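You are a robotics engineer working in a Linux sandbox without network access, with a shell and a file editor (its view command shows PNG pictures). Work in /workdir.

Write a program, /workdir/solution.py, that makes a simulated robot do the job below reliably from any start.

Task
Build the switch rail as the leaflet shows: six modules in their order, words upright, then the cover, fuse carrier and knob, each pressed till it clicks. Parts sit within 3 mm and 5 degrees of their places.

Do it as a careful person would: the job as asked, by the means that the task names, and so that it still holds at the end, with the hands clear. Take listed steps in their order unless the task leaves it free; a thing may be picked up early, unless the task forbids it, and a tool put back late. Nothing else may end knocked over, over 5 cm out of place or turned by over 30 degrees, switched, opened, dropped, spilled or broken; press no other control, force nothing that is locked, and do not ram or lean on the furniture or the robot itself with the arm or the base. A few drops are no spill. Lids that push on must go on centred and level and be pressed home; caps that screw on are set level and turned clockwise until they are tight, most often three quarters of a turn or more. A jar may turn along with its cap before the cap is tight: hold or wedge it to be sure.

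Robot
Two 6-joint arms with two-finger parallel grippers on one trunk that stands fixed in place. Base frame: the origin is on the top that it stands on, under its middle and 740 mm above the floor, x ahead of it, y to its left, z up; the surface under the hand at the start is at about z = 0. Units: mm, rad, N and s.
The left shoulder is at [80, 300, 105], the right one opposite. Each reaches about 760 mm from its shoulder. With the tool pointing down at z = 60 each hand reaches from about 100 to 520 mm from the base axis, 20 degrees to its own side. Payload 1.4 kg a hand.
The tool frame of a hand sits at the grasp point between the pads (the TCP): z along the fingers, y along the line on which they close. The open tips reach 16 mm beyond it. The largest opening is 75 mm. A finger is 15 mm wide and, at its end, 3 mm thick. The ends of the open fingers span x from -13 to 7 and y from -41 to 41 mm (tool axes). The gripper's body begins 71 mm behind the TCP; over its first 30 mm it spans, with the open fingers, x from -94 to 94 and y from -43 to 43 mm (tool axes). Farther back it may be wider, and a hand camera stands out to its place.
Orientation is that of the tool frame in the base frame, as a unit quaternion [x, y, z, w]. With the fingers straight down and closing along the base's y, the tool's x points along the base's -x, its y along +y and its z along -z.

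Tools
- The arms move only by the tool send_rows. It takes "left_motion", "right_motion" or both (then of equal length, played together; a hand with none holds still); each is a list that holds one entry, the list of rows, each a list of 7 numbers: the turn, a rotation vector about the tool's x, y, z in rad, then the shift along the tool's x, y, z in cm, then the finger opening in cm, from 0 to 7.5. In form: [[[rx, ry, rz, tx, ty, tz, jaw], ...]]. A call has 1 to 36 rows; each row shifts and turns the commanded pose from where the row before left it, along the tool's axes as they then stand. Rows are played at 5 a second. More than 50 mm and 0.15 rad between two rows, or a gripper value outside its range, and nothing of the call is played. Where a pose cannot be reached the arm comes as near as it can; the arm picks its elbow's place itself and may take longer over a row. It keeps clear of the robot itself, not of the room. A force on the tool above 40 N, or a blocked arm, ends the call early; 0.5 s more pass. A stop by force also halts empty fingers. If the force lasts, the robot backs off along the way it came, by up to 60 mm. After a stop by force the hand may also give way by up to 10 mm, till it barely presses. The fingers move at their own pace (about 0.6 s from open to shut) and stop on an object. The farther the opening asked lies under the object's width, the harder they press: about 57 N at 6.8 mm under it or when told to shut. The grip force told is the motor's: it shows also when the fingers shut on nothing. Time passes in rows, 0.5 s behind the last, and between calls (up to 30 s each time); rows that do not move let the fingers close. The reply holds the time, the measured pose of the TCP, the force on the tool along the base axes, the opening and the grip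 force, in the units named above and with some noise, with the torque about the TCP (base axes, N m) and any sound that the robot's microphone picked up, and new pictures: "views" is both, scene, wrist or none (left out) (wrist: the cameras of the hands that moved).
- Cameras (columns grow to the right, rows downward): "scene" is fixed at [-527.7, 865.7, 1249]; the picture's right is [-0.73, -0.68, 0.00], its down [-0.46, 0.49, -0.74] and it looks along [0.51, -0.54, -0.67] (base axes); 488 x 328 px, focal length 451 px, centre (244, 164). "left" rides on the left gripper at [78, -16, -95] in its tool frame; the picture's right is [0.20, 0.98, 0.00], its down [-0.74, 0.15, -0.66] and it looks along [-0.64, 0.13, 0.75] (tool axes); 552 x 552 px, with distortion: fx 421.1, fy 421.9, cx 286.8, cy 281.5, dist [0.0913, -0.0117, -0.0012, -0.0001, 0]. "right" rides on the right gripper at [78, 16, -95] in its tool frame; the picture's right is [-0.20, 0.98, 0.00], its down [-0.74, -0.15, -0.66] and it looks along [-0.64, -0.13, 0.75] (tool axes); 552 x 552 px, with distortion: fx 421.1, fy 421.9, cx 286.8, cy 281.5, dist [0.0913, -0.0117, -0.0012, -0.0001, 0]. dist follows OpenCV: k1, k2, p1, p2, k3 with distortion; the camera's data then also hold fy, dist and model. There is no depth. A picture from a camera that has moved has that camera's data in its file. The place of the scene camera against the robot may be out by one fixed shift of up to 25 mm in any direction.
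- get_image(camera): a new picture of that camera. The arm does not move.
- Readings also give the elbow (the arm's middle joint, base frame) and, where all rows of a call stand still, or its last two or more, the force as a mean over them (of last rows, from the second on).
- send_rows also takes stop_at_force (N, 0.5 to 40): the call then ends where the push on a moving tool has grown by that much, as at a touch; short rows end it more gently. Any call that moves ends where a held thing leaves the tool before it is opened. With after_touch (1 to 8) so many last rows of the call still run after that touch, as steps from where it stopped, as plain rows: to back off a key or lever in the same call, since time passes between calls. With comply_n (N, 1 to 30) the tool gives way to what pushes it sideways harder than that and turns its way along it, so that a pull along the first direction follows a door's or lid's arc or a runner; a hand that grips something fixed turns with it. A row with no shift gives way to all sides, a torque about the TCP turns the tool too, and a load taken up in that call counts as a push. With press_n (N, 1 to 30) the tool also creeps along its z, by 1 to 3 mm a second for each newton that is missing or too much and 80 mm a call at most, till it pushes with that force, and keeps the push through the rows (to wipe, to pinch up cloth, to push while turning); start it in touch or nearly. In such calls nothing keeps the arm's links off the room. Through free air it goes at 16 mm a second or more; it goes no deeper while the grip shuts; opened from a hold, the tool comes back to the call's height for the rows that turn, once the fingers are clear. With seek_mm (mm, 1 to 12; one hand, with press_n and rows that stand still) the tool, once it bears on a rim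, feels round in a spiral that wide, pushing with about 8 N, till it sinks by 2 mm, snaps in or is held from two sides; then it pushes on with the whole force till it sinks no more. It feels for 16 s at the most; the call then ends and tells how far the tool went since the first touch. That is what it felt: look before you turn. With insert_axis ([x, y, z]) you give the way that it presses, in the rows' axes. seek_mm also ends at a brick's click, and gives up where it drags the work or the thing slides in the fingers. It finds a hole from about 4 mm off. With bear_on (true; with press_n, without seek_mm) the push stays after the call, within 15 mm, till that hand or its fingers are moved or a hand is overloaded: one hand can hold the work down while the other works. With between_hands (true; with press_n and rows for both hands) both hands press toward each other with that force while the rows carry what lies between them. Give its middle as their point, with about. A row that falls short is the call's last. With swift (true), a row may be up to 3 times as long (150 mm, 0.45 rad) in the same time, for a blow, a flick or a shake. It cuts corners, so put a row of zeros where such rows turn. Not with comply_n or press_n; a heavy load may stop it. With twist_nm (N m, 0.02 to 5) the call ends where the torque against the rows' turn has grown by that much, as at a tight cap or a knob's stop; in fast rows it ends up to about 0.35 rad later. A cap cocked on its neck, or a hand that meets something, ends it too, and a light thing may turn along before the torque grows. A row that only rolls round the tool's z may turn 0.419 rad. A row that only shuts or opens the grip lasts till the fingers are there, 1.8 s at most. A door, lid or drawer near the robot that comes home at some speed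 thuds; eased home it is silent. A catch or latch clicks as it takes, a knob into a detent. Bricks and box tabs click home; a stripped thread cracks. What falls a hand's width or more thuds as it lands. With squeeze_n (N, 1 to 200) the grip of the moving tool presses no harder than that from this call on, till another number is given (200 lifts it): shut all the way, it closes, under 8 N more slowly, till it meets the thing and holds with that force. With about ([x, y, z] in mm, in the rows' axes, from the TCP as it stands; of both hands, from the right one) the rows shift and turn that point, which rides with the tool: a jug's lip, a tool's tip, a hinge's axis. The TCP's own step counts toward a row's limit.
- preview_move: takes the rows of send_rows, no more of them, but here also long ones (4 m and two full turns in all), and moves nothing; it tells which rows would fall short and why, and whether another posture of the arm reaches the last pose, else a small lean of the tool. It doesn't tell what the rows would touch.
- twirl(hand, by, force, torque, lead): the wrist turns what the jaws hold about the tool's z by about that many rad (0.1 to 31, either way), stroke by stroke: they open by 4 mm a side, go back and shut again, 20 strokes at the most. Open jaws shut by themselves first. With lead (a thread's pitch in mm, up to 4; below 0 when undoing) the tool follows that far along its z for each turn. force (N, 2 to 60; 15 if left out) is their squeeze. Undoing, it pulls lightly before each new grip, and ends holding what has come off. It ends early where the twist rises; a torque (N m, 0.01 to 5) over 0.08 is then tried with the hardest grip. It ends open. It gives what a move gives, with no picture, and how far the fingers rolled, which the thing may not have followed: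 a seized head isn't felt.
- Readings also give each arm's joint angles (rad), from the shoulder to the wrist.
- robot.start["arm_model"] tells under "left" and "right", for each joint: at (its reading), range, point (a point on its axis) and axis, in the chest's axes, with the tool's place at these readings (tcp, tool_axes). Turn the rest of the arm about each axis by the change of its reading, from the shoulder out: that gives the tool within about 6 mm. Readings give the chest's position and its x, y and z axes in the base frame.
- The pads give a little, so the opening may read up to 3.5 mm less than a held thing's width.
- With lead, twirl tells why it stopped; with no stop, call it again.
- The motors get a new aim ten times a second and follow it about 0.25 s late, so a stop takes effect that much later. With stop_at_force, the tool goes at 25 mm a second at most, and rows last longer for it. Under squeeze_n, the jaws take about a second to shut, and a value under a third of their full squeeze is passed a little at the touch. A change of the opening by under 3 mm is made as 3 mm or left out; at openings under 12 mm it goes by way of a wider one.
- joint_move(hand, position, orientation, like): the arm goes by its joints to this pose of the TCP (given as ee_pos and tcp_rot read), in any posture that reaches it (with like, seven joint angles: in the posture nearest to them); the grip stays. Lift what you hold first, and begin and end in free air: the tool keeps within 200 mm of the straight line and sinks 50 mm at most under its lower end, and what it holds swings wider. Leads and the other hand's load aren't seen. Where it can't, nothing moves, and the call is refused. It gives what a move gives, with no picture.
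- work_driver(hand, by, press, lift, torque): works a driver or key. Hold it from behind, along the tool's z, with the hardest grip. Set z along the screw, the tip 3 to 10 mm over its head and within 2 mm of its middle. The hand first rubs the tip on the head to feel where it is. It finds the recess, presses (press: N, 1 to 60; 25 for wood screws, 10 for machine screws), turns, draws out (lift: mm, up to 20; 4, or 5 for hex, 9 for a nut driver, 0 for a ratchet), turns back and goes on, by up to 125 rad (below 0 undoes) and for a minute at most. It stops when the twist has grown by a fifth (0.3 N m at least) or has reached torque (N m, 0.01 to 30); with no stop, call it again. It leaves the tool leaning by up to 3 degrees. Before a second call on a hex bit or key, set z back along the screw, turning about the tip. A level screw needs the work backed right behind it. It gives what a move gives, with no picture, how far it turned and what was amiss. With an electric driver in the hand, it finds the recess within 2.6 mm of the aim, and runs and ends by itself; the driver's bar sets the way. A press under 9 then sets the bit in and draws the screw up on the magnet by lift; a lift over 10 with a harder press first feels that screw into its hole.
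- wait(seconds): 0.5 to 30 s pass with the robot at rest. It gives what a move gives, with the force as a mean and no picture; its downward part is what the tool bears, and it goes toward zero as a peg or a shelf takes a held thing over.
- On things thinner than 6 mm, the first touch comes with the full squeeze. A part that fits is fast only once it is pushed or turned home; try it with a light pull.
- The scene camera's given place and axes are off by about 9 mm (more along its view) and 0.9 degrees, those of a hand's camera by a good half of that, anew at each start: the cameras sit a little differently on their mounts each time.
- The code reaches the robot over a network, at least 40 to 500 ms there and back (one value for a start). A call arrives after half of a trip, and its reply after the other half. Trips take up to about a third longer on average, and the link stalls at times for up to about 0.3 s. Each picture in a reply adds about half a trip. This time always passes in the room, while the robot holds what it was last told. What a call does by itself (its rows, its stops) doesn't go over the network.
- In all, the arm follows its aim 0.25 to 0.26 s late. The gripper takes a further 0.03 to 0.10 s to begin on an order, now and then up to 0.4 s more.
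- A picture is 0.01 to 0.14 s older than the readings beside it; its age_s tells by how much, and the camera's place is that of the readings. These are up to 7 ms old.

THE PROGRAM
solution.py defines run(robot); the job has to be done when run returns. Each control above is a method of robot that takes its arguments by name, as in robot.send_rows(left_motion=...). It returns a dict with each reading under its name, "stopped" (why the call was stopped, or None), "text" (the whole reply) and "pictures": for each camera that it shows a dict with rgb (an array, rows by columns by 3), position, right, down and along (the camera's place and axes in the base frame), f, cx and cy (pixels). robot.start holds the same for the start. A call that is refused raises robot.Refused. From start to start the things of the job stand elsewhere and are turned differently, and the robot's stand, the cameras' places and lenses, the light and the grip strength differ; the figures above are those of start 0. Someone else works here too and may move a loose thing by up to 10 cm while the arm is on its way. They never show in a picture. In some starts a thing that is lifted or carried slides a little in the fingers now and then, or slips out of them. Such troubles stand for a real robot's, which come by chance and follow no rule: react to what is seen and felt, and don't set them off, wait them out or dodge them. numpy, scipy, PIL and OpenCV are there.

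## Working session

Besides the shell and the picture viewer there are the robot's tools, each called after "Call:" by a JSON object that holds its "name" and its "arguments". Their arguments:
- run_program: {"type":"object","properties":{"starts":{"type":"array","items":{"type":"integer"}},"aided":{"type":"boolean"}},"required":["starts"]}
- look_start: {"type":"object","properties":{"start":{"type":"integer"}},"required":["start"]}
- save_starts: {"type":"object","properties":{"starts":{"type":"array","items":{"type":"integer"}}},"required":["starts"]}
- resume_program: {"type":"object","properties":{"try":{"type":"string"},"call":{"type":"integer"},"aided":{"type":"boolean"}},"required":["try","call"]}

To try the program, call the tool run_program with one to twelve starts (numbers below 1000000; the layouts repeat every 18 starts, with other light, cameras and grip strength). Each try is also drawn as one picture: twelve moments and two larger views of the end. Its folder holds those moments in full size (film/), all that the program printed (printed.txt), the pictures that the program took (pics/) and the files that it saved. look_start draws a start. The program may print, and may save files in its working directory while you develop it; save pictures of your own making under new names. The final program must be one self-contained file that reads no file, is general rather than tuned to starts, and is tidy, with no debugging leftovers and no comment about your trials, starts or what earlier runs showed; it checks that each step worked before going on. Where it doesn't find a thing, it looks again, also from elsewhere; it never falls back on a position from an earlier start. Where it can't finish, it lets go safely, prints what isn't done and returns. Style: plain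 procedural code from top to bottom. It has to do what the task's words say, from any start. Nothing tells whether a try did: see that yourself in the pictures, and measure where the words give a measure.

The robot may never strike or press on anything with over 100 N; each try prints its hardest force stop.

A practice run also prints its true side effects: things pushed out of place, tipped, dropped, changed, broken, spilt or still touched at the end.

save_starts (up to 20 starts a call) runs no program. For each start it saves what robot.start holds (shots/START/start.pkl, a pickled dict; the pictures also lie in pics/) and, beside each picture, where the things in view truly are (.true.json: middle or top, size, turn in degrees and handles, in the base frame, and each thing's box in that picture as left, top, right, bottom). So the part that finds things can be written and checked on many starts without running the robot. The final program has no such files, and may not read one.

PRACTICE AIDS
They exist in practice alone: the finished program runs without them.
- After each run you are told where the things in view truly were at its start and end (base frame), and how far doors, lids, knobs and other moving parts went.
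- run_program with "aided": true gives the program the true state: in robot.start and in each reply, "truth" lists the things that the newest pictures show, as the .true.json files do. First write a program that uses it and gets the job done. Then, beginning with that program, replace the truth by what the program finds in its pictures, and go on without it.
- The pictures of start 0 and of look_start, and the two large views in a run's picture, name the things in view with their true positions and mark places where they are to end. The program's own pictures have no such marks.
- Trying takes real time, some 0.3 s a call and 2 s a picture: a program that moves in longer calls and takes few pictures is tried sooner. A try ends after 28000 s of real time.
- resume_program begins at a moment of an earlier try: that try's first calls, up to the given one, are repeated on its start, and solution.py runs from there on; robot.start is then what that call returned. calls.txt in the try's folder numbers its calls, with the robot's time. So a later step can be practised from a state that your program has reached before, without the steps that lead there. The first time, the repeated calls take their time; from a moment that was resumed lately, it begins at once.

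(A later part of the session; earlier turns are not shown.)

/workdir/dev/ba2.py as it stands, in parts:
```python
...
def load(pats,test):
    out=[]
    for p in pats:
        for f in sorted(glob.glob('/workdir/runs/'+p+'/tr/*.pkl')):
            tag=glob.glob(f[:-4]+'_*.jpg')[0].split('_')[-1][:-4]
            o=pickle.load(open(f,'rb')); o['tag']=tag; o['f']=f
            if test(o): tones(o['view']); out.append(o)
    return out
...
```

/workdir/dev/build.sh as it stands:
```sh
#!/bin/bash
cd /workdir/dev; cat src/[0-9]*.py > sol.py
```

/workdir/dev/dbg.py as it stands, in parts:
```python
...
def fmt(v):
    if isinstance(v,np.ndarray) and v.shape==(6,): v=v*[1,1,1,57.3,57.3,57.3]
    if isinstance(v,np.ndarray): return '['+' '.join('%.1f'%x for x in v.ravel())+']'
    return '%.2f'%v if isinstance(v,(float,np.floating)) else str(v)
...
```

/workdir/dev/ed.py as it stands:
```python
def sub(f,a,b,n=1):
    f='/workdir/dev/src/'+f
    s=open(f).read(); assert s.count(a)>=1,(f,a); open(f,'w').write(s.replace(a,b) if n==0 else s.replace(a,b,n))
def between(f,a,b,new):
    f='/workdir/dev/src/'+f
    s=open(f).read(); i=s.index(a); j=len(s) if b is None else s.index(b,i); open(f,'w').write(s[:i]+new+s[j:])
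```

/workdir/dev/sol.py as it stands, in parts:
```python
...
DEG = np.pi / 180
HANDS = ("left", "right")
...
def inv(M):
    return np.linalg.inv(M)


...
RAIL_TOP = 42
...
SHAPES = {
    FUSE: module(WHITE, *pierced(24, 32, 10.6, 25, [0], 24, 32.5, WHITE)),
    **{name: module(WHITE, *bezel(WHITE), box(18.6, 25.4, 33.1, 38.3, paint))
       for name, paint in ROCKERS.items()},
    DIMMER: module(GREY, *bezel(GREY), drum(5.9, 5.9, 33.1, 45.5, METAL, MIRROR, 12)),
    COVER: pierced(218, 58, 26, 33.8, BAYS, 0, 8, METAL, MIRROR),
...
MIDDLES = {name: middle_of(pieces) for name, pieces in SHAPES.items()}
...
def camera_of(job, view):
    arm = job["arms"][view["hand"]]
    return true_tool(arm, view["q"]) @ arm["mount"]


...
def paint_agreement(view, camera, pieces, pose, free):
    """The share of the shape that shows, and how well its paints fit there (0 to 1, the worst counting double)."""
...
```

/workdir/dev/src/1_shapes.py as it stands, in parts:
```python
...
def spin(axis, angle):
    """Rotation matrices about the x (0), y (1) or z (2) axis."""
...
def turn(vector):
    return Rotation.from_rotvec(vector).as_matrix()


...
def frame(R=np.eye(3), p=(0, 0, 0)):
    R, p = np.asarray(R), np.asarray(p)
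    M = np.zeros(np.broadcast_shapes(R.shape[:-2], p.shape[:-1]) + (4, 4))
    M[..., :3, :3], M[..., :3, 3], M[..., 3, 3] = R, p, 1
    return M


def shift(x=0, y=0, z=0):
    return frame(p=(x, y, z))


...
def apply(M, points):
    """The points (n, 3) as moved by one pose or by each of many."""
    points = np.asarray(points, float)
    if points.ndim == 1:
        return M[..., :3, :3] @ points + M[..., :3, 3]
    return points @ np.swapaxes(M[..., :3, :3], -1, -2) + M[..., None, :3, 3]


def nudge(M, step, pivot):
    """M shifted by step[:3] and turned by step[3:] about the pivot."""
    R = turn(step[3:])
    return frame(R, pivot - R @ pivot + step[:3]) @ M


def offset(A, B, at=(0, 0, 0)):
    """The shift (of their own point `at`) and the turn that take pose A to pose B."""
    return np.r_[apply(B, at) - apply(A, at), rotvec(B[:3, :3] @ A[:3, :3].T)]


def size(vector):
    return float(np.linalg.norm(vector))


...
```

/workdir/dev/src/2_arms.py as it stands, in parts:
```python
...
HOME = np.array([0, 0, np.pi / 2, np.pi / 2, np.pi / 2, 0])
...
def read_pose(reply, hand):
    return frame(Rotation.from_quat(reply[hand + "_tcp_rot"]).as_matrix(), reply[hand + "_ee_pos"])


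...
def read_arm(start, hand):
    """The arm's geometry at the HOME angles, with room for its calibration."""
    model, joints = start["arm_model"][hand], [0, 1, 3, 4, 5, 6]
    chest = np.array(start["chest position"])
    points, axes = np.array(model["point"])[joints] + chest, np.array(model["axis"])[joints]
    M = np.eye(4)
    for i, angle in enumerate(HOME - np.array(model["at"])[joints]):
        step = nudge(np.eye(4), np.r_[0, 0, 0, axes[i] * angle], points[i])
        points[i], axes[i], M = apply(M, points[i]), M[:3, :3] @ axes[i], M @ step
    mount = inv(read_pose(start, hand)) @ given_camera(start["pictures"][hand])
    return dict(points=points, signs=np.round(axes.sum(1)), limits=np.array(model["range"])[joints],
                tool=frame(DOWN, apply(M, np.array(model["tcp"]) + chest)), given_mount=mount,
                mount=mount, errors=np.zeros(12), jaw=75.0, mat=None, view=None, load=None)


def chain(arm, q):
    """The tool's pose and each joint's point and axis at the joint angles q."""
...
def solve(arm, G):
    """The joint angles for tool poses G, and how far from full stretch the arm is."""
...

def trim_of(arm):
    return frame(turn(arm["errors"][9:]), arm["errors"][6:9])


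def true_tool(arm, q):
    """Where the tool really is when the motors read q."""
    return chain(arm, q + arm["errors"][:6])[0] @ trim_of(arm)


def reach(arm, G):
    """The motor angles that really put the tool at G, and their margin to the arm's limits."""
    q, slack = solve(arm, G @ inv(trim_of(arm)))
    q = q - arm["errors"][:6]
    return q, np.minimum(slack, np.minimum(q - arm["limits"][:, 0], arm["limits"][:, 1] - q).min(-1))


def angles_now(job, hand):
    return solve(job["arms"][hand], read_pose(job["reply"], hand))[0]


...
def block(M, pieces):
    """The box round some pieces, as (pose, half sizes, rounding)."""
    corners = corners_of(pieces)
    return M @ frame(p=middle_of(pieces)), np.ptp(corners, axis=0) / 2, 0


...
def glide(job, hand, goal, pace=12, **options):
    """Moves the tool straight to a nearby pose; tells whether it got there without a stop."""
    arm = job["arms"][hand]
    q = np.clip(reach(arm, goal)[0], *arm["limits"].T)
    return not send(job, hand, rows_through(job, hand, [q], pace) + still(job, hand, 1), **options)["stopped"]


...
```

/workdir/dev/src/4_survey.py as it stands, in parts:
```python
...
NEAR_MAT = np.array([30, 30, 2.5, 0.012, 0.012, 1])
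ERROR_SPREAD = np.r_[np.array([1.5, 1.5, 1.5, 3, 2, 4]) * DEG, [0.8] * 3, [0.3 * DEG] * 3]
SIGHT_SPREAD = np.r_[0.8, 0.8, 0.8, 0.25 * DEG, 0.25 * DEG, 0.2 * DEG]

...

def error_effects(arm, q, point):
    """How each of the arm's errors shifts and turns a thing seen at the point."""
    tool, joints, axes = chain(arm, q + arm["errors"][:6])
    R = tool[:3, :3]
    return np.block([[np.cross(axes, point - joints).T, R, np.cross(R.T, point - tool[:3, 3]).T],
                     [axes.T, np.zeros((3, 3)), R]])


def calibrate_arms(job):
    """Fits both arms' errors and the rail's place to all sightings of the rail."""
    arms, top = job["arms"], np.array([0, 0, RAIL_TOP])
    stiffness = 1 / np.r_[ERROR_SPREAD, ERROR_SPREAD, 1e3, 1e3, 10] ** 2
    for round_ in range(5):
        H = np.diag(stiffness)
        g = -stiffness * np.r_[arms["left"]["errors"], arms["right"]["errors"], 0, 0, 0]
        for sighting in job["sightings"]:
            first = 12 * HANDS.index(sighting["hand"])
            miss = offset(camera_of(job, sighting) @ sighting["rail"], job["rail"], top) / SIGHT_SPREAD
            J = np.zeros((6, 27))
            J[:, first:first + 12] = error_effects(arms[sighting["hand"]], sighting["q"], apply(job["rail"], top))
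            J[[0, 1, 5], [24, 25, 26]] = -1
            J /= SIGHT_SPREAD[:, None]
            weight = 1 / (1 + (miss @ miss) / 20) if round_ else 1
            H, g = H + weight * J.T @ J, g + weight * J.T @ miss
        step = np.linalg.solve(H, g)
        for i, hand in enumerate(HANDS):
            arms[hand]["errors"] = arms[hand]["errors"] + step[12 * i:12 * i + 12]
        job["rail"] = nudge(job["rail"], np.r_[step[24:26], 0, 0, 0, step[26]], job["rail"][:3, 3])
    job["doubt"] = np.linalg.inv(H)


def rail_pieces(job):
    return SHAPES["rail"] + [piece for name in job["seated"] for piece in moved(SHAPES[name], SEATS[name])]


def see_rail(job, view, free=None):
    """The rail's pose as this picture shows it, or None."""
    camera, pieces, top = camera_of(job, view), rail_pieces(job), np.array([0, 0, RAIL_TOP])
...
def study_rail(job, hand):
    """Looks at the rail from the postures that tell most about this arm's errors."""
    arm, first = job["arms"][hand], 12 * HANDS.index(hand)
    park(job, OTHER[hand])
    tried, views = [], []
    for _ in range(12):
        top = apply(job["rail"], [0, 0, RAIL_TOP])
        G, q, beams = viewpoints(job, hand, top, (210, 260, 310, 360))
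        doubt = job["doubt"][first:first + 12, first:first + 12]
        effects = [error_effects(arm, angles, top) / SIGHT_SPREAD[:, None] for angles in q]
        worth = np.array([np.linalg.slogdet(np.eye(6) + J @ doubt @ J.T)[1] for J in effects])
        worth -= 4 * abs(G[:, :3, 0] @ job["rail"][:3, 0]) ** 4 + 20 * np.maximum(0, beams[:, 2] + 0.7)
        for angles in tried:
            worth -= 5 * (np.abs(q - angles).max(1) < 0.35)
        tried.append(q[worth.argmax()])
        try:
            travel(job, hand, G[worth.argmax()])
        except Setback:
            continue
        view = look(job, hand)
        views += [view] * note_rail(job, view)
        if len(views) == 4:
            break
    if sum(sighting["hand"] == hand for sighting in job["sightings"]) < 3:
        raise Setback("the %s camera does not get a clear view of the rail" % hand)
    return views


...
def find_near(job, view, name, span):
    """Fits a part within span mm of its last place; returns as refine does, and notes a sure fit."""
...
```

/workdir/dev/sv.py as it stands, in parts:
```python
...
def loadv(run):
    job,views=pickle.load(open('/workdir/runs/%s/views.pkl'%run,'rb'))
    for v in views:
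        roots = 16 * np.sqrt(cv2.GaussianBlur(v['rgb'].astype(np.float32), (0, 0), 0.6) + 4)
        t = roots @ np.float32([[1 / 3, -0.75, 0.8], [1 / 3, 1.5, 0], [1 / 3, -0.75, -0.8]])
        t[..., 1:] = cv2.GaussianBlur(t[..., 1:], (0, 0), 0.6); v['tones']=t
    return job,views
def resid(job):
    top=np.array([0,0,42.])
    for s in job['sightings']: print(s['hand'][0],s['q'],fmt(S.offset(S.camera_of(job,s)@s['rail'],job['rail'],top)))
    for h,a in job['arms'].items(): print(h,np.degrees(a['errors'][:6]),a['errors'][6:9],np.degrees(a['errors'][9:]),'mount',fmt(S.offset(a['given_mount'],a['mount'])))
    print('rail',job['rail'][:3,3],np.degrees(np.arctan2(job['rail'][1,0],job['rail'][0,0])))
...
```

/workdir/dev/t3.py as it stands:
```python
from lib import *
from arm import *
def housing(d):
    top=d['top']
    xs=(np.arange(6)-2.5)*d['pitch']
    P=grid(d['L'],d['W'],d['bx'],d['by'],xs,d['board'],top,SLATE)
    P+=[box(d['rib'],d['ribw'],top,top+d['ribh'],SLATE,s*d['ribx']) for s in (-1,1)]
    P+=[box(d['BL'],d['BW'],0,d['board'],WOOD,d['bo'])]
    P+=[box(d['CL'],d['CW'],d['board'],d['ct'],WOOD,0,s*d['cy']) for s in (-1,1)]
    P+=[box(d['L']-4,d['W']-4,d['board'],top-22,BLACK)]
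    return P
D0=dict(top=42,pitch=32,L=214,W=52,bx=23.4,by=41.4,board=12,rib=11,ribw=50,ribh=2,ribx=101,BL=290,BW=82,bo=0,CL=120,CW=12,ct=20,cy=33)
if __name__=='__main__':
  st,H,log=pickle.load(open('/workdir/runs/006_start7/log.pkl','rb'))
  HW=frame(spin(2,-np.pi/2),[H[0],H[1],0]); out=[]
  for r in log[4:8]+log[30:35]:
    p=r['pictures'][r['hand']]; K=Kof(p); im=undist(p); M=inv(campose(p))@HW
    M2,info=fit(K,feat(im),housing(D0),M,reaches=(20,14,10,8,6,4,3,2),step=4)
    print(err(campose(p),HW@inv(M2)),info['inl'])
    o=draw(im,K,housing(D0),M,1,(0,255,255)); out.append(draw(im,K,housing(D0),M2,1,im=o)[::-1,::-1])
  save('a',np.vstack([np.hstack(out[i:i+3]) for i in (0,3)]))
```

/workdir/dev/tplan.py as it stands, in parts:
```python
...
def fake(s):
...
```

View /workdir/dev/v/a.png

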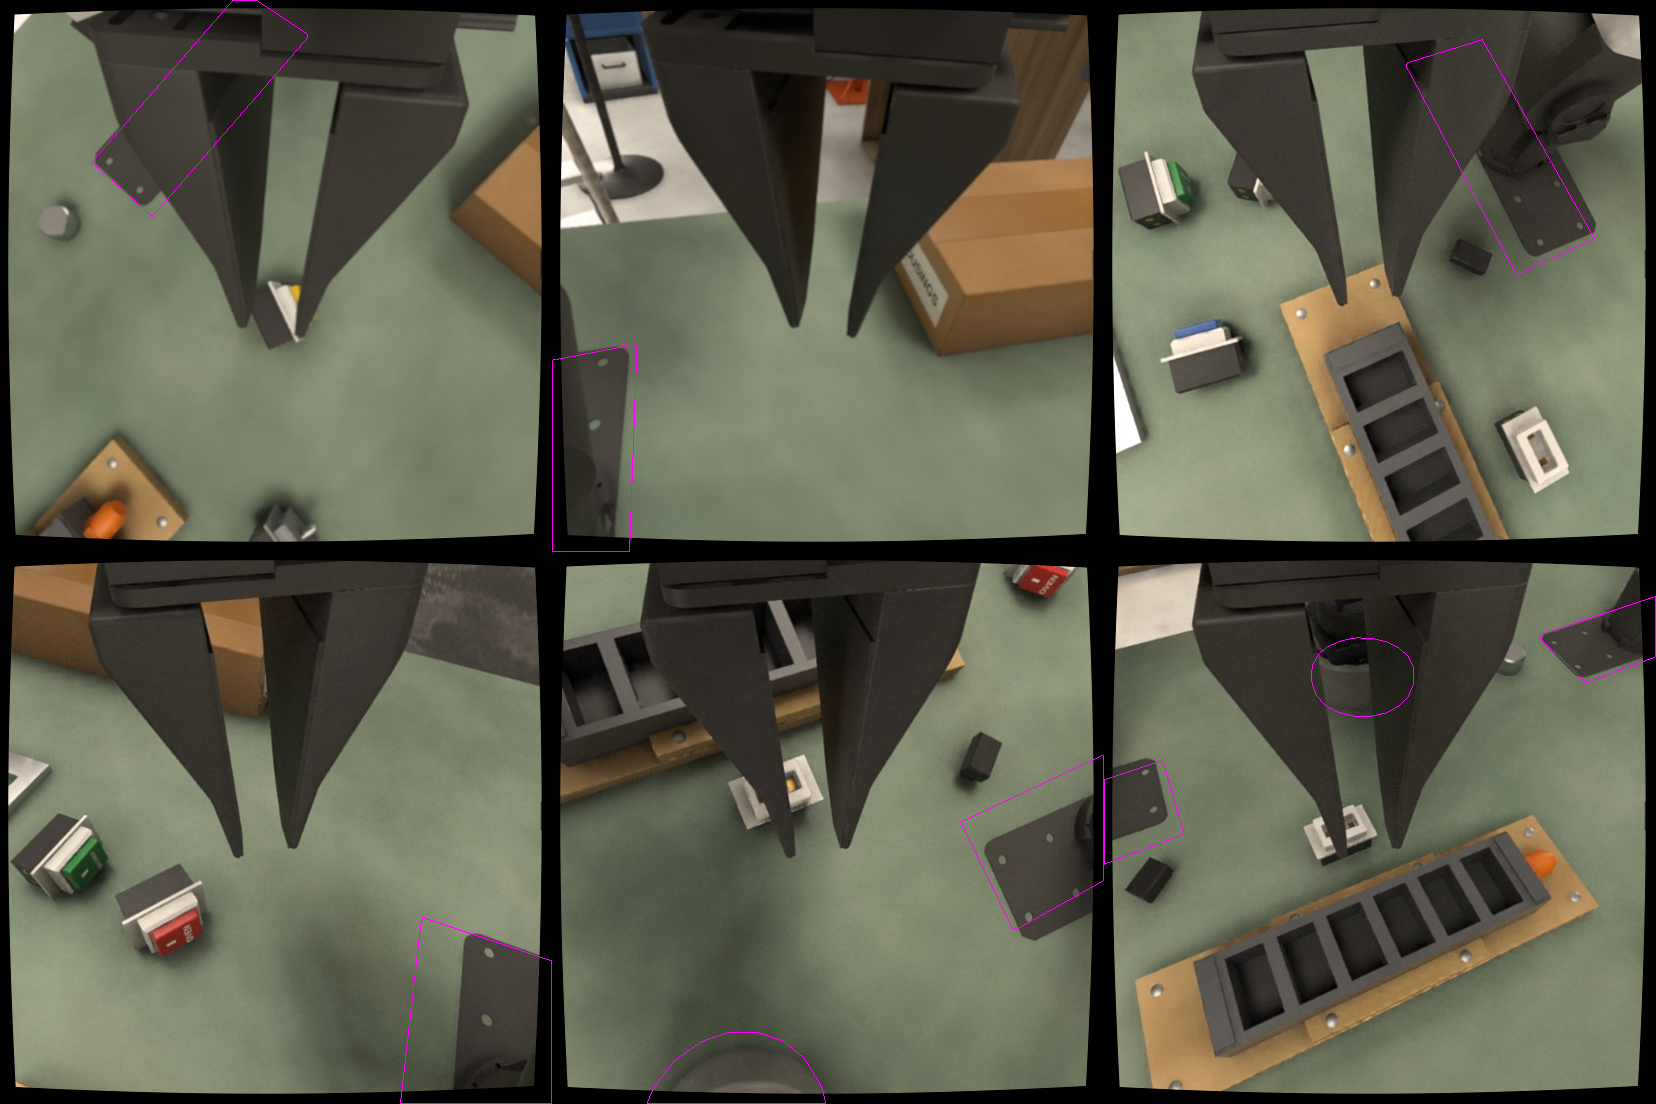

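```bash
cd /workdir/dev; cat > t44.py <<'E'
from sv import *
np.set_printoptions(precision=3,suppress=True,linewidth=220)
for s in (0,2,4,7,11):
    st=pickle.load(open(f'/workdir/shots/{s}/start.pkl','rb'))
    for h in S.HANDS:
        a=S.read_arm(st,h); q=S.solve(a,S.read_pose(st,h))[0]
        print(s,h[0],np.round(a['tool'][:3,3],1),np.round(a['points'][1:,[0,2]].ravel(),1),'dq',np.degrees(q-np.array(st[h+'_joint angles'])[[0,1,3,4,5,6]]).round(2),st[h+'_ee_pos'])
print(st['arm_model']['left'])
top=np.array([0,0,42.])
for run,h,off,base in (('4','right',[-0.06,0.01,1.68,2.97,2.29,-2.04],[15.03,4.94,-0.36]),('4','left',[-1.03,1.,-0.63,0.48,-1.9,3.55],[-2.1,5.21,-0.6]),('0','left',[-0.62,1.31,0.23,1.35,-0.44,-1.49],[2.16,2.5,0.98]),('0','right',[-0.29,-0.27,0.36,-0.16,0.29,-4.2],[-0.32,2.96,-0.51])):
    st=pickle.load(open(f'/workdir/shots/{run}/start.pkl','rb')); a=S.read_arm(st,h); q=S.solve(a,S.read_pose(st,h))[0]
    print(run,h,'tcp shift by offsets',S.chain(a,q+np.radians(off))[0][:3,3]-S.chain(a,q)[0][:3,3],'base',base)
E
python3 t44.py
```

```text
0 l [281.1 300.  188.5] [ 80.1 104.8  80.1 368.8 325.1 428.8 364.6 354.9 325.1 319.5] dq [-0.05  0.05  0.1  -0.06 -0.07 -0.05] [399.1, 297.3, 122.5]
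0 r [ 281.1 -300.1  188.5] [ 80.1 104.8  80.1 368.8 325.1 428.8 364.6 354.9 325.1 319.5] dq [ 0.07 -0.05  0.    0.02 -0.01  0.01] [398.4, -297.5, 131.0]
2 l [281.  300.  188.5] [ 80.  104.8  79.9 368.9 324.9 428.8 364.5 354.8 325.  319.5] dq [ 0.05 -0.09 -0.01  0.07 -0.07  0.05] [398.6, 297.3, 131.8]
2 r [ 281.  -300.   188.6] [ 80.  104.8  79.9 368.9 324.9 428.8 364.5 354.8 325.  319.5] dq [ 0.01  0.03 -0.09 -0.02 -0.07  0.01] [398.6, -297.6, 131.2]
4 l [281.  300.  188.8] [ 80.  105.1  80.  369.1 325.  429.1 364.5 355.1 325.  319.8] dq [-0.06  0.07 -0.03 -0.01 -0.18  0.06] [398.5, 297.0, 129.9]
4 r [ 281.  -300.   188.8] [ 80.  105.1  79.9 369.2 325.  429.2 364.5 355.1 324.9 319.9] dq [ 0.07 -0.13  0.11 -0.12  0.05  0.07] [399.5, -297.4, 130.4]
7 l [281.  300.2 188.6] [ 80.  104.9  80.  368.9 325.  428.9 364.5 354.9 325.  319.6] dq [ 0.05 -0.01  0.03 -0.05 -0.01  0.06] [399.1, 297.1, 124.4]
7 r [ 281.  -299.8  188.7] [ 80.  104.9  79.9 368.9 325.  428.9 364.5 354.9 325.  319.6] dq [-0.1  -0.1   0.08 -0.12 -0.01  0.02] [398.1, -297.7, 131.1]
11 l [280.9 300.1 188.9] [ 79.9 105.1  79.9 369.1 324.9 429.1 364.4 355.1 324.9 319.8] dq [-0.03  0.06  0.03  0.   -0.07 -0.03] [398.5, 297.2, 128.5]
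11 r [ 280.9 -299.9  188.8] [ 79.9 105.1  79.9 369.2 324.9 429.1 364.4 355.1 324.9 319.8] dq [ 0.03  0.05 -0.14  0.06 -0.07 -0.02] [400.1, -297.3, 130.6]
{'at': [0.00471, 0.43179, 0.0, 1.28352, 1.42279, 1.56608, 0.00855], 'range': [[-2.58309, 3.01942], [-1.53589, 2.05949], [0.0, 0.0], [0.03491, 3.05433], [-1.53589, 1.53589], [0.03491, 3.10669], [-2.05949, 2.05949]], 'point': [[60.0, 300.0, -40.9], [80.0, 299.9, 0.0], [80.0, 299.9, 0.0], [190.5, 299.4, 239.8], [441.6, 298.2, 263.9], [481.3, 298.0, 190.0], [442.0, 298.0, 154.6]], 'axis': [[0.0, 0.0, -1.0], [0.0047, 1.0, 0.0], [0.0, 0.0, 0.0], [0.0047, 1.0, 0.0], [0.0047, 1.0, 0.0], [1.0, -0.0047, 0.0035], [-0.0035, 0.0047, 1.0]], 'slides': [False, False, False, False, False, False, False], 'tcp': [398.4, 297.2, 23.5], 'tool_axes': [[-1.0, -0.0037, -0.0035], [-0.0037, 1.0, -0.0047], [0.0035, -0.0047, -1.0]]}
4 right tcp shift by offsets [-18.66   -8.625  -3.072] base [15.03, 4.94, -0.36]
4 left tcp shift by offsets [ 0.986 -2.134 -2.667] base [-2.1, 5.21, -0.6]
0 left tcp shift by offsets [-6.199  3.493 -6.894] base [2.16, 2.5, 0.98]
0 right tcp shift by offsets [-0.705 -5.78   0.072] base [-0.32, 2.96, -0.51]
```

```bash
cd /workdir/dev; ls *.pkl; python3 - <<'E'
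import pickle
h=pickle.load(open('hobs2.pkl','rb')); print(type(h),len(h)); 
k=h[0] if isinstance(h,list) else list(h.items())[0]
print(str(k)[:900])
E
grep -ln hobs2 *.py; ls ../runs/*/survey.pkl ../runs/*/c*.pkl
```

```text
hobs.pkl
hobs2.pkl
<class 'list'> 86
{'K': array([[421.1,   0. , 286.3],
       [  0. , 421.9, 281. ],
       [  0. ,   0. ,   1. ]]), 'rgb': array([[[0, 0, 0],
        [0, 0, 0],
        [0, 0, 0],
        ...,
        [0, 0, 0],
        [0, 0, 0],
        [0, 0, 0]],

       [[0, 0, 0],
        [0, 0, 0],
        [0, 0, 0],
        ...,
        [0, 0, 0],
        [0, 0, 0],
        [0, 0, 0]],

       [[0, 0, 0],
        [0, 0, 0],
        [0, 0, 0],
        ...,
        [0, 0, 0],
        [0, 0, 0],
        [0, 0, 0]],

       ...,

       [[0, 0, 0],
        [0, 0, 0],
        [0, 0, 0],
        ...,
        [0, 0, 0],
        [0, 0, 0],
        [0, 0, 0]],

       [[0, 0, 0],
        [0, 0, 0],
        [0, 0, 0],
        ...,
        [0, 0, 0],
        [0, 0, 0],
        [0, 0, 0]],

       [[0, 0, 0],
        [0, 0, 0],
        [0, 0, 0],
        ...,
        [0, 0, 0],
        [0, 0, 0],
        [0, 0, 0]]], shape=(5
t10.py
t11.py
t9.py
../runs/007_start7/survey.pkl
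../runs/018_start7/c1.pkl
../runs/018_start7/c2.pkl
../runs/020_start7/c1.pkl
../runs/020_start7/c2.pkl
../runs/020_start7/c3.pkl
../runs/020_start7/c4.pkl
../runs/020_start7/c5.pkl
../runs/020_start7/c6.pkl
../runs/023_start7/c7.pkl
../runs/023_start7/c8.pkl
../runs/024_start0/survey.pkl
../runs/024_start4/survey.pkl
```

```bash
cd /workdir/dev; python3 - <<'E'
import pickle
h=pickle.load(open('hobs2.pkl','rb')); print({k:(getattr(v,'shape',None) or v) for k,v in h[0].items()})
from collections import Counter
print(Counter((o.get('start'),o.get('s'),o.get('hand')) for o in h))
l=pickle.load(open('../runs/006_start2/log.pkl','rb')); print(len(l[2]),type(l[2][5]), l[2][5].keys() if hasattr(l[2][5],'keys') else [type(x) for x in l[2][5]])
E
cat t9.py | head -50
```

```text
{'K': (3, 3), 'rgb': (552, 552, 3), 'M': (4, 4), 'g': 0, 'free': (552, 552), 's': 2, 'h': 'left', 'C': (4, 4), 'HW': (4, 4), 'tool': (4, 4), 'mount': (4, 4), 'inl': np.float64(0.8502793296089386), 'q': (6,), 'arm': {'points': array([[ 60.        , 300.        ,  63.9       ],
       [ 80.00024344, 299.98380063, 104.8       ],
       [ 79.94115905, 299.93889569, 368.86325851],
       [324.93813128, 299.98882081, 428.77762325],
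       [364.45431755, 300.05555765, 354.82522931],
       [325.01852157, 300.06995978, 319.47614463]]), 'axes': array([[ 0.,  0., -1.],
       [-0.,  1.,  0.],
       [-0.,  1., -0.],
       [-0.,  1.,  0.],
       [ 1.,  0.,  0.],
       [-0., -0.,  1.]]), 'tool': array([[ -1.        ,  -0.        ,   0.        , 281.01709538],
       [ -0.        ,   1.        ,   0.        , 300.02731075],
       [ -0.        ,   0.        ,  -1.        , 188.54050137],
       [  0.        ,   0.        ,   0.        ,   1.        ]]), 'limits': array([[-2.58309,  3.01942],
       [-1.53589,  2.05949],
       [ 0.03491,  3.05433],
       [-1.53589,  1.53589],
       [ 0.03491,  3.10669],
       [-2.05949,  2.05949]])}, 'force': [1.1, 0.0, -0.1], 'cmd': (4, 4), 'n': (180,), 'i': (656,), 'nr': (656, 2), 'tgt': (656,), 'w': (656,), 'r': (656,)}
Counter({(None, 2, None): 35, (None, 11, None): 26, (None, 7, None): 25})
52 <class 'dict'> dict_keys(['stopped', 'text', 't', 'left_ee_pos', 'left_tcp_rot', 'left_wrist_force', 'left_mean force', 'left_moment', 'left_grip_width', 'left_grip_force', 'left_joint angles', 'left_elbow', 'right_ee_pos', 'right_tcp_rot', 'right_wrist_force', 'right_mean force', 'right_moment', 'right_grip_width', 'right_grip_force', 'right_joint angles', 'right_elbow', "left joints allow a turn about the tool's z of", 'chest position', 'chest axes', 'truth', 'pictures', 'hand', 'cmd', 'jaw'])
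from ba import *
from t3 import housing
D={'top': 42.24, 'pitch': 32.0, 'L': 218.37, 'W': 53.51, 'bx': 23.19, 'by': 41.8, 'board': 11.07, 'rib': 11.08, 'ribw': 49.28, 'ribh': 2.05, 'ribx': 102.81, 'BL': 296.74, 'BW': 82.63, 'bo': -2.5, 'CL': 123.47, 'CW': 12.95, 'ct': 21.35, 'cy': 33.78}
D={k:v*31/32 for k,v in D.items()}
for k in ('top','board','ct'): D[k]+=42-42.24*31/32
D['bo']=0;D['BL']=285
obs=[o for o in pickle.load(open('hobs.pkl','rb')) if o['inl']>.78]
for o in obs:
    o['img']=feat(o['rgb']); o['M'][:3,3]-=apply(o['M'],[0,0,42])/32
X={o['g']:np.eye(4) for o in obs}
D,X=bundle(obs,lambda d,a:housing(d),D,[k for k in D if k not in('pitch',)],X,(10,8,6,4,3,2,2),step=4)
print({k:round(float(v),2) for k,v in D.items()})
for o in obs: o['M']=X[o['g']]@o['M']
pickle.dump([{k:v for k,v in o.items() if k not in('img','dP','P')} for o in obs],open('hobs2.pkl','wb'))
```

```bash
cd /workdir/dev; cat > t45.py <<'E'
from sv import *
from scipy.optimize import least_squares
top=np.array([0,0,42.])
def model(arm,p,s):
    cam=S.frame(p=p[12:15])@S.chain(arm,s['q']+p[:6])[0]@S.frame(S.turn(p[9:12]),p[6:9])@s['mount']
    return cam@s['rail']
sets=[]
obs=pickle.load(open('hobs2.pkl','rb'))
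for st in (2,7,11):
    T=fake(st)
    for h in S.HANDS:
        ss=[dict(q=o['q'],rail=o['M'],mount=S.shift(z=-1.5)@o['mount']) for o in obs if o['s']==st and o['h']==h]
        sets.append((st,h,T,ss))
for st in (4,0):
    job,views=loadv('024_start%d'%st); T=fake(st)
    for h in S.HANDS: sets.append((st,h,T,[dict(s,mount=job['arms'][h]['mount']) for s in job['sightings'] if s['hand']==h]))
out=[]
for st,h,T,ss in sets:
    arm=T['arms'][h]; rail=T['rail']
    if abs(S.offset(model(arm,np.zeros(15),ss[0]),rail)[5])>2: rail=rail@S.FLIP
    spread=np.r_[S.ERROR_SPREAD,10,10,10]; spread[8]=1.5
    f=lambda u: np.r_[np.concatenate([S.offset(model(arm,u*spread,s),rail,top)/S.SIGHT_SPREAD for s in ss]),u]
    r=least_squares(f,np.zeros(15),loss='soft_l1',f_scale=2); p=r.x*spread
    sd=np.sqrt(np.diag(np.linalg.inv(r.jac.T@r.jac)))*spread
    q0=S.angles_now(T,h)
    print(st,h[0],len(ss),'cost %.0f'%(2*r.cost),np.degrees(p[:6]),p[6:9],'base',p[12:],'sd',sd[12:],'tcp',S.chain(arm,q0+p[:6])[0][:3,3]-S.chain(arm,q0)[0][:3,3])
E
python3 t45.py
```

```text
2 l 16 cost 72 [-0.68  0.43  0.38 -0.06 -0.34  0.47] [ 0.84 -0.75  0.41] base [-2.04 -0.45  0.37] sd [1.08 0.94 2.69] tcp [-0.98  2.63 -3.8 ]
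2 r 19 cost 81 [ 0.2  -0.21  0.93 -1.01  1.74  0.64] [ 0.22 -0.1  -0.96] base [-2.81  2.64 -0.71] sd [0.92 0.83 1.8 ] tcp [ 0.71 -3.35 -2.91]
7 l 6 cost 38 [-0.34  0.58  1.48 -0.08  0.32 -4.31] [ 0.4  -0.5  -0.21] base [ 2.65 -3.06  3.82] sd [1.92 1.72 4.77] tcp [-5.19  6.24 -8.57]
7 r 19 cost 68 [-0.24 -0.06  0.14 -0.19  0.   -1.56] [-0.    0.22  0.29] base [-2.34  1.25 -1.7 ] sd [0.92 0.85 1.69] tcp [ 0.25 -2.64 -0.34]
11 l 14 cost 67 [ 0.05 -0.05 -0.26  1.07  0.49 -3.04] [ 0.23 -1.32 -1.33] base [ 1.24 -1.13 -5.86] sd [1.05 0.9  2.87] tcp [-3.45  3.49  2.04]
11 r 12 cost 75 [-0.32  0.77  0.05  3.92  0.78 -4.34] [ 0.73  0.35 -1.68] base [12.21  3.46 -6.02] sd [1.71 1.16 2.74] tcp [-16.11  -7.45  -0.78]
4 l 6 cost 25 [-1.02  0.99 -0.63  0.49 -1.89  3.54] [ 0.47 -0.72 -0.14] base [-2.04  5.14 -0.74] sd [1.26 1.11 2.  ] tcp [ 0.91 -2.17 -2.64]
4 r 6 cost 36 [-0.06 -0.04  1.69  3.01  2.29 -2.04] [ 0.36  0.72 -0.9 ] base [15.31  5.13 -0.91] sd [1.23 1.1  2.95] tcp [-18.91  -8.6   -2.79]
0 l 5 cost 39 [-0.53  1.5   0.3   1.12 -0.36 -1.39] [-0.47  0.86  1.34] base [1.69 3.39 2.87] sd [1.44 1.36 2.7 ] tcp [-5.49  3.13 -8.37]
0 r 8 cost 31 [-0.29 -0.28  0.38 -0.17  0.29 -4.21] [ 0.76  0.15 -0.08] base [-0.27  2.98 -0.46] sd [0.94 0.92 2.28] tcp [-0.73 -5.78  0.05]
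```

```bash
cd /workdir/dev
sed -i 's/^out=\[\]/if __name__!="__main__": sets0,sets=sets,[]/' t45.py; cat > t46.py <<'E'
from t45 import *
lin=[]
for st,h,T,ss in sets0:
    arm=T['arms'][h]; rail=T['rail']
    if abs(S.offset(model(arm,np.zeros(15),ss[0]),rail)[5])>2: rail=rail@S.FLIP
    spread=np.r_[S.ERROR_SPREAD,10,10,10]; spread[8]=1.5
    f=lambda u: np.r_[np.concatenate([S.offset(model(arm,u*spread,s),rail,top)/S.SIGHT_SPREAD for s in ss]),u]
    r=least_squares(f,np.zeros(15),loss='soft_l1',f_scale=2)
    lin.append((arm,h,r.x*spread,np.linalg.inv(r.jac.T@r.jac)*np.outer(spread,spread)))
res=[]
for x in (200,300,400,500):
  for y in (0,100,200,300):
    for z in (0,100,200):
      for yaw in (0,'rad'):
        for tilt in (0,30,60):
            tot=0; ms=[]
            for arm,h,p,C in lin:
                sg=1 if h=='left' else -1
                a=np.arctan2(sg*(y-300),x-60) if yaw else 0
                G=S.frame(S.spin(2,a)@S.spin(1,-np.radians(tilt))@S.DOWN,(x,sg*y,z)); q=S.solve(arm,G)[0]
                J=np.c_[S.error_effects(arm,q,G[:3,3])[:3],np.eye(3)]; J[:,6:12]=0
                m=J@p; tot+=m@np.linalg.solve(J@C@J.T+np.eye(3)*1.5**2,m); ms.append(m)
            res.append((tot,x,y,z,yaw,tilt,np.sqrt(np.mean(np.square(ms),0))))
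res.sort(key=lambda r:r[0])
for r in res[:10]: print(r)
print([r for r in res if r[1:6]==(400,300,100,0,0)])
E
python3 t46.py
```

```text
(np.float64(59.16132685101979), 200, 300, 200, 0, 0, array([1.88, 2.39, 3.02]))
(np.float64(59.16132685101979), 200, 300, 200, 'rad', 0, array([1.88, 2.39, 3.02]))
(np.float64(75.53116721759673), 300, 300, 200, 0, 0, array([1.94, 2.78, 3.53]))
(np.float64(75.53116721759673), 300, 300, 200, 'rad', 0, array([1.94, 2.78, 3.53]))
(np.float64(86.26130860788298), 200, 300, 100, 0, 0, array([3.3 , 2.39, 3.14]))
(np.float64(86.26130860788298), 200, 300, 100, 'rad', 0, array([3.3 , 2.39, 3.14]))
(np.float64(88.56992572475225), 400, 300, 200, 0, 0, array([1.76, 3.33, 4.18]))
(np.float64(88.56992572475225), 400, 300, 200, 'rad', 0, array([1.76, 3.33, 4.18]))
(np.float64(99.75817217431104), 300, 300, 100, 0, 0, array([3.45, 2.78, 3.6 ]))
(np.float64(99.75817217431104), 300, 300, 100, 'rad', 0, array([3.45, 2.78, 3.6 ]))
[(np.float64(114.41418791741759), 400, 300, 100, 0, 0, array([3.21, 3.33, 4.36]))]
```

```bash
cd /workdir/dev; cat > e50.py <<'E'
from ed import *
sub('2_arms.py','errors=np.zeros(12)','errors=np.zeros(15)')
sub('2_arms.py','''def trim_of(arm):
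    return frame(turn(arm["errors"][9:]), arm["errors"][6:9])
''','''def trim_of(arm):
    """The errors are six of the joints, a shift and a turn of the tool, and a shift of the whole arm."""
    return frame(turn(arm["errors"][9:12]), arm["errors"][6:9])
''')
sub('2_arms.py','return chain(arm, q + arm["errors"][:6])[0] @ trim_of(arm)','return shift(*arm["errors"][12:]) @ chain(arm, q + arm["errors"][:6])[0] @ trim_of(arm)')
sub('2_arms.py','solve(arm, G @ inv(trim_of(arm)))','solve(arm, shift(*-arm["errors"][12:]) @ G @ inv(trim_of(arm)))')
sub('4_survey.py','ERROR_SPREAD = np.r_[np.array([1.5, 1.5, 1.5, 3, 2, 4]) * DEG, [0.8] * 3, [0.3 * DEG] * 3]','ERROR_SPREAD = np.r_[np.array([0.8, 1, 1.2, 2.5, 2, 3.5]) * DEG, 0.8, 0.8, 1.2, [0.3 * DEG] * 3, [15] * 3]')
between('4_survey.py','def error_effects','def rail_pieces','''def error_effects(arm, q, point):
    """How each of the arm's errors shifts and turns a thing seen at the point."""
    tool, joints, axes = chain(arm, q + arm["errors"][:6])
    R, point, none = tool[:3, :3], point - arm["errors"][12:], np.zeros((3, 3))
    return np.block([[np.cross(axes, point - joints).T, R, np.cross(R.T, point - tool[:3, 3]).T, np.eye(3)],
                     [axes.T, none, R, none]])


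def calibrate_arms(job):
    """Fits both arms' errors and the rail's place to all sightings of the rail.

    Whatever its errors, an arm's tool is only a few mm off in the HOME posture.
    """
    arms, top = job["arms"], np.array([0, 0, RAIL_TOP])
    stiffness = np.diag(1 / np.r_[ERROR_SPREAD, ERROR_SPREAD, 1e3, 1e3, 10] ** 2)
    for hand, arm in arms.items():
        J = error_effects(arm, HOME, true_tool(arm, HOME)[:3, 3])[:3] / 3
        stiffness[UNKNOWNS[hand], UNKNOWNS[hand]] += J.T @ J
    for round_ in range(5):
        H, g = stiffness, -stiffness @ np.r_[arms["left"]["errors"], arms["right"]["errors"], 0, 0, 0]
        for sighting in job["sightings"]:
            hand = sighting["hand"]
            miss = offset(camera_of(job, sighting) @ sighting["rail"], job["rail"], top) / SIGHT_SPREAD
            J = np.zeros((6, 33))
            J[:, UNKNOWNS[hand]] = error_effects(arms[hand], sighting["q"], apply(job["rail"], top))
            J[[0, 1, 5], [30, 31, 32]] = -1
            J /= SIGHT_SPREAD[:, None]
            weight = 1 / (1 + (miss @ miss) / 20) if round_ else 1
            H, g = H + weight * J.T @ J, g + weight * J.T @ miss
        step = np.linalg.solve(H, g)
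        for hand, arm in arms.items():
            arm["errors"] = arm["errors"] + step[UNKNOWNS[hand]]
        job["rail"] = nudge(job["rail"], np.r_[step[30:32], 0, 0, 0, step[32]], job["rail"][:3, 3])
    job["doubt"] = np.linalg.inv(H)


''')
sub('4_survey.py','SIGHT_SPREAD = ','UNKNOWNS = {"left": slice(0, 15), "right": slice(15, 30)}\nSIGHT_SPREAD = ')
sub('4_survey.py','arm, first = job["arms"][hand], 12 * HANDS.index(hand)','arm = job["arms"][hand]')
sub('4_survey.py','job["doubt"][first:first + 12, first:first + 12]','job["doubt"][UNKNOWNS[hand], UNKNOWNS[hand]]')
E
python3 e50.py; ./build.sh
cat > t47.py <<'E'
from sv import *
import sys
for run in ('024_start4','024_start0'):
    job,views=loadv(run); T=fake(int(run.split('start')[1])%18)
    for a in job['arms'].values(): a['errors']=np.r_[a['errors'],0,0,0]
    S.calibrate_arms(job); resid(job); print('true',T['rail'][:2,3])
    sd=np.sqrt(np.diag(job['doubt'])); print('sd',np.degrees(sd[:6]),sd[12:15],np.degrees(sd[15:21]),sd[27:30])
    # per-view error of each part against the truth
    job['loose']={}
    for n,M in T['loose'].items():
        out=[]
        for i,v in enumerate(views):
            cam=S.camera_of(job,v)
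            if S.size(cam[:3,3]-M[:3,3])>400 or S.paint_agreement(v,cam,S.SHAPES[n],M,v['free'])[0]<.8: continue
            job['loose']={n:M}
            p,sure,shown=S.find_near(job,v,n,25)
            out.append('%d%s %s %.2f'%(i,v['hand'][0],fmt(S.offset(M,p,S.MIDDLES[n])[:2]),sure))
        print(n[:6],' '.join(out))
E
sed -i 's/a\[.errors.\]\[6:9\],np.degrees(a\[.errors.\]\[9:\])/a["errors"][6:9],np.degrees(a["errors"][9:12]),a["errors"][12:]/' sv.py; python3 t47.py
```

```text
l [ 0.69 -0.12  1.77  1.19  1.55 -0.09] [-0.8 0.0 1.0 -0.0 -0.2 -0.1]
l [ 0.96 -0.45  1.99  1.4   1.2   1.03] [0.9 0.6 -0.7 0.3 -0.2 0.2]
r [-0.23 -0.39  2.06  1.44  1.03  1.61] [1.5 0.2 0.2 -0.5 -0.4 -0.0]
r [ 0.21 -0.05  1.86  1.13  0.96  1.41] [-0.2 0.5 0.2 -0.5 0.1 0.2]
r [ 1.14 -0.12  1.74  1.42  1.73 -1.75] [0.4 1.1 0.1 -0.1 -0.3 -0.1]
r [ 1.53 -0.52  1.99  1.4   2.05 -1.91] [-1.6 -0.9 -0.7 0.2 -0.1 -0.0]
r [ 1.03 -0.09  1.84  1.21  1.84  1.27] [-0.8 -0.3 0.2 -0.3 -0.1 0.1]
r [ 1.87 -0.44  2.34  1.2   2.32 -1.11] [0.7 -0.6 -0.3 -0.1 -0.3 -0.1]
l [ 1.32  0.51  1.19  1.38  1.8  -1.88] [0.1 0.5 -1.1 0.1 -0.2 -0.1]
l [1.26 0.61 0.99 1.43 1.9  1.18] [-0.4 -0.1 -1.0 0.2 0.1 -0.0]
l [0.66 0.41 1.67 0.92 0.82 1.32] [0.5 -0.3 1.4 -0.1 -0.2 -0.0]
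l [ 0.97  0.07  1.3   1.41  1.52 -1.95] [-0.1 -0.6 0.4 0.1 -0.4 -0.0]
left [-0.94  0.96 -0.57  0.47 -1.9   3.54] [ 0.48 -0.72 -0.1 ] [-0.08 -0.09  0.05] [-0.15  6.11 -0.61] mount [-2.1 3.5 -1.6 -0.5 -0.2 0.3]
right [-0.08  0.01  1.64  3.04  2.29 -1.99] [ 0.29  0.67 -0.78] [-0.19  0.06 -0.09] [16.5   5.95 -0.83] mount [9.9 1.4 -0.8 0.0 -0.3 -0.2]
rail [251.34 -89.24   0.  ] -90.07252323835195
true [250. -90.]
sd [0.36 0.22 0.45 0.39 0.1  0.34] [2.88 2.54 1.99] [0.37 0.2  0.6  0.55 0.08 0.37] [2.75 2.48 2.71]
white  3l [-0.7 1.9] 0.92 6r [-0.4 0.7] 0.92 18l [0.6 0.9] 0.83
red ov 7r [-4.3 2.5] 0.83
blue f 6r [-1.0 1.5] 0.85 11r [-1.3 -2.4] 0.72 13r [2.1 2.6] 0.69 14r [0.1 2.1] 0.67 17l [0.4 1.4] 0.70
green  6r [-0.8 1.3] 0.77 7r [-4.7 2.3] 0.79 10r [-8.6 -2.6] 0.80
yellow 5l [-3.3 7.3] 0.86
grey d 2l [2.6 1.5] 0.77 17l [2.9 1.9] 0.55
cover 
fuse c 6r [-0.3 0.6] 0.99 9r [-1.5 0.7] 0.94 12r [0.6 -0.6] 0.96 13r [2.4 1.2] 0.98 16l [-1.8 -2.8] 0.95
knob 3l [1.3 2.7] 0.88
l [ 0.98 -0.48  2.02  1.4   1.2   1.07] [-0.0 1.0 0.6 0.0 -0.4 0.1]
r [ 0.2  -0.33  1.91  1.43  1.25  0.49] [0.0 0.3 0.6 -0.2 -0.1 0.1]
r [0.22 0.24 1.49 1.26 1.02 1.83] [-0.5 0.3 0.1 -0.0 -0.0 -0.2]
r [ 0.17 -0.46  1.98  1.42  1.29  0.72] [0.5 -0.9 1.0 -0.2 -0.2 -0.1]
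r [0.6  0.04 1.62 1.13 1.46 0.87] [-1.0 0.0 -0.4 -0.3 -0.1 0.1]
r [ 1.01  0.09  1.81  1.44  1.91 -1.97] [0.5 1.3 -1.4 -0.1 -0.3 -0.2]
r [ 1.59 -0.54  2.23  1.44  2.36 -1.88] [-0.3 -0.7 -0.1 -0.2 -0.2 0.0]
r [-0.44 -0.21  2.06  1.45  0.78  1.77] [0.8 0.5 0.2 0.1 -0.2 0.3]
r [ 1.34 -0.48  2.54  0.88  2.26 -1.79] [0.2 -0.9 -0.3 -0.1 -0.3 0.0]
l [ 1.41  0.68  0.9   1.43  2.12 -1.74] [-0.5 -0.3 -1.2 0.1 -0.2 -0.0]
l [ 0.89  0.5   0.88  1.46  1.32 -1.92] [-0.6 -0.6 1.6 0.3 -0.5 0.2]
l [1.07 0.37 1.4  0.86 1.66 1.  ] [-0.7 -0.2 0.1 0.2 0.1 -0.2]
l [ 1.49  0.66  1.24  1.11  2.3  -1.66] [3.0 0.6 -1.8 0.0 -0.4 0.1]
left [-0.49  1.34  0.26  1.34 -0.41 -1.4 ] [-0.24  0.71  0.58] [-0.01  0.26 -0.07] [4.35 1.04 1.26] mount [8.3 -4.4 -3.8 0.1 0.2 0.2]
right [-0.3  -0.29  0.31 -0.08  0.29 -4.17] [ 0.67  0.23 -0.14] [-0.13  0.27 -0.06] [ 1.28  1.55 -0.79] mount [11.7 -4.4 -5.1 0.3 0.2 0.3]
rail [ 301.52 -141.62    0.  ] -90.03586342830495
true [ 300. -140.]
sd [0.34 0.27 0.58 0.52 0.12 0.34] [2.89 2.49 2.85] [0.37 0.17 0.5  0.48 0.07 0.33] [2.77 2.59 2.11]
white  20r [-2.3 -3.8] 0.91 30l [2.1 -1.2] 0.87
red ov 9r [-0.9 -1.6] 0.87 22r [2.7 -2.2] 0.91
blue f 0l [-3.8 6.5] 0.91 12l [-3.3 5.1] 0.91 17l [-2.3 4.8] 0.91
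green  6r [0.7 -1.8] 0.90 11r [2.4 -1.9] 0.68 25r [1.3 -1.3] 0.81 26r [0.2 -1.6] 0.90 29l [2.2 -0.5] 0.84
yellow 0l [-3.2 6.4] 0.90 12l [-2.9 5.0] 0.88 16l [1.0 -0.1] 0.92
grey d 0l [-4.7 5.7] 0.81 2l [-2.7 3.9] 0.89 12l [-4.1 3.9] 0.82 16l [-0.2 -0.5] 0.74 17l [-3.0 3.4] 0.73
cover 16l [0.6 0.1] 0.93 22r [3.4 -1.8] 0.93
fuse c 9r [4.4 -2.0] 0.96 23r [-1.1 -2.8] 0.87
knob 7r [2.5 1.5] 0.81 11r [-1.9 -1.2] 0.95 14l [2.1 -2.0] 0.90 19r [2.6 0.6] 0.81 24r [-4.3 -1.8] 0.93 25r [1.5 0.5] 0.90 27r [0.9 -0.3] 0.69 28l [-1.4 1.3] 0.90 29l [1.4 -1.3] 0.83 31l [-3.6 2.0] 0.88
```

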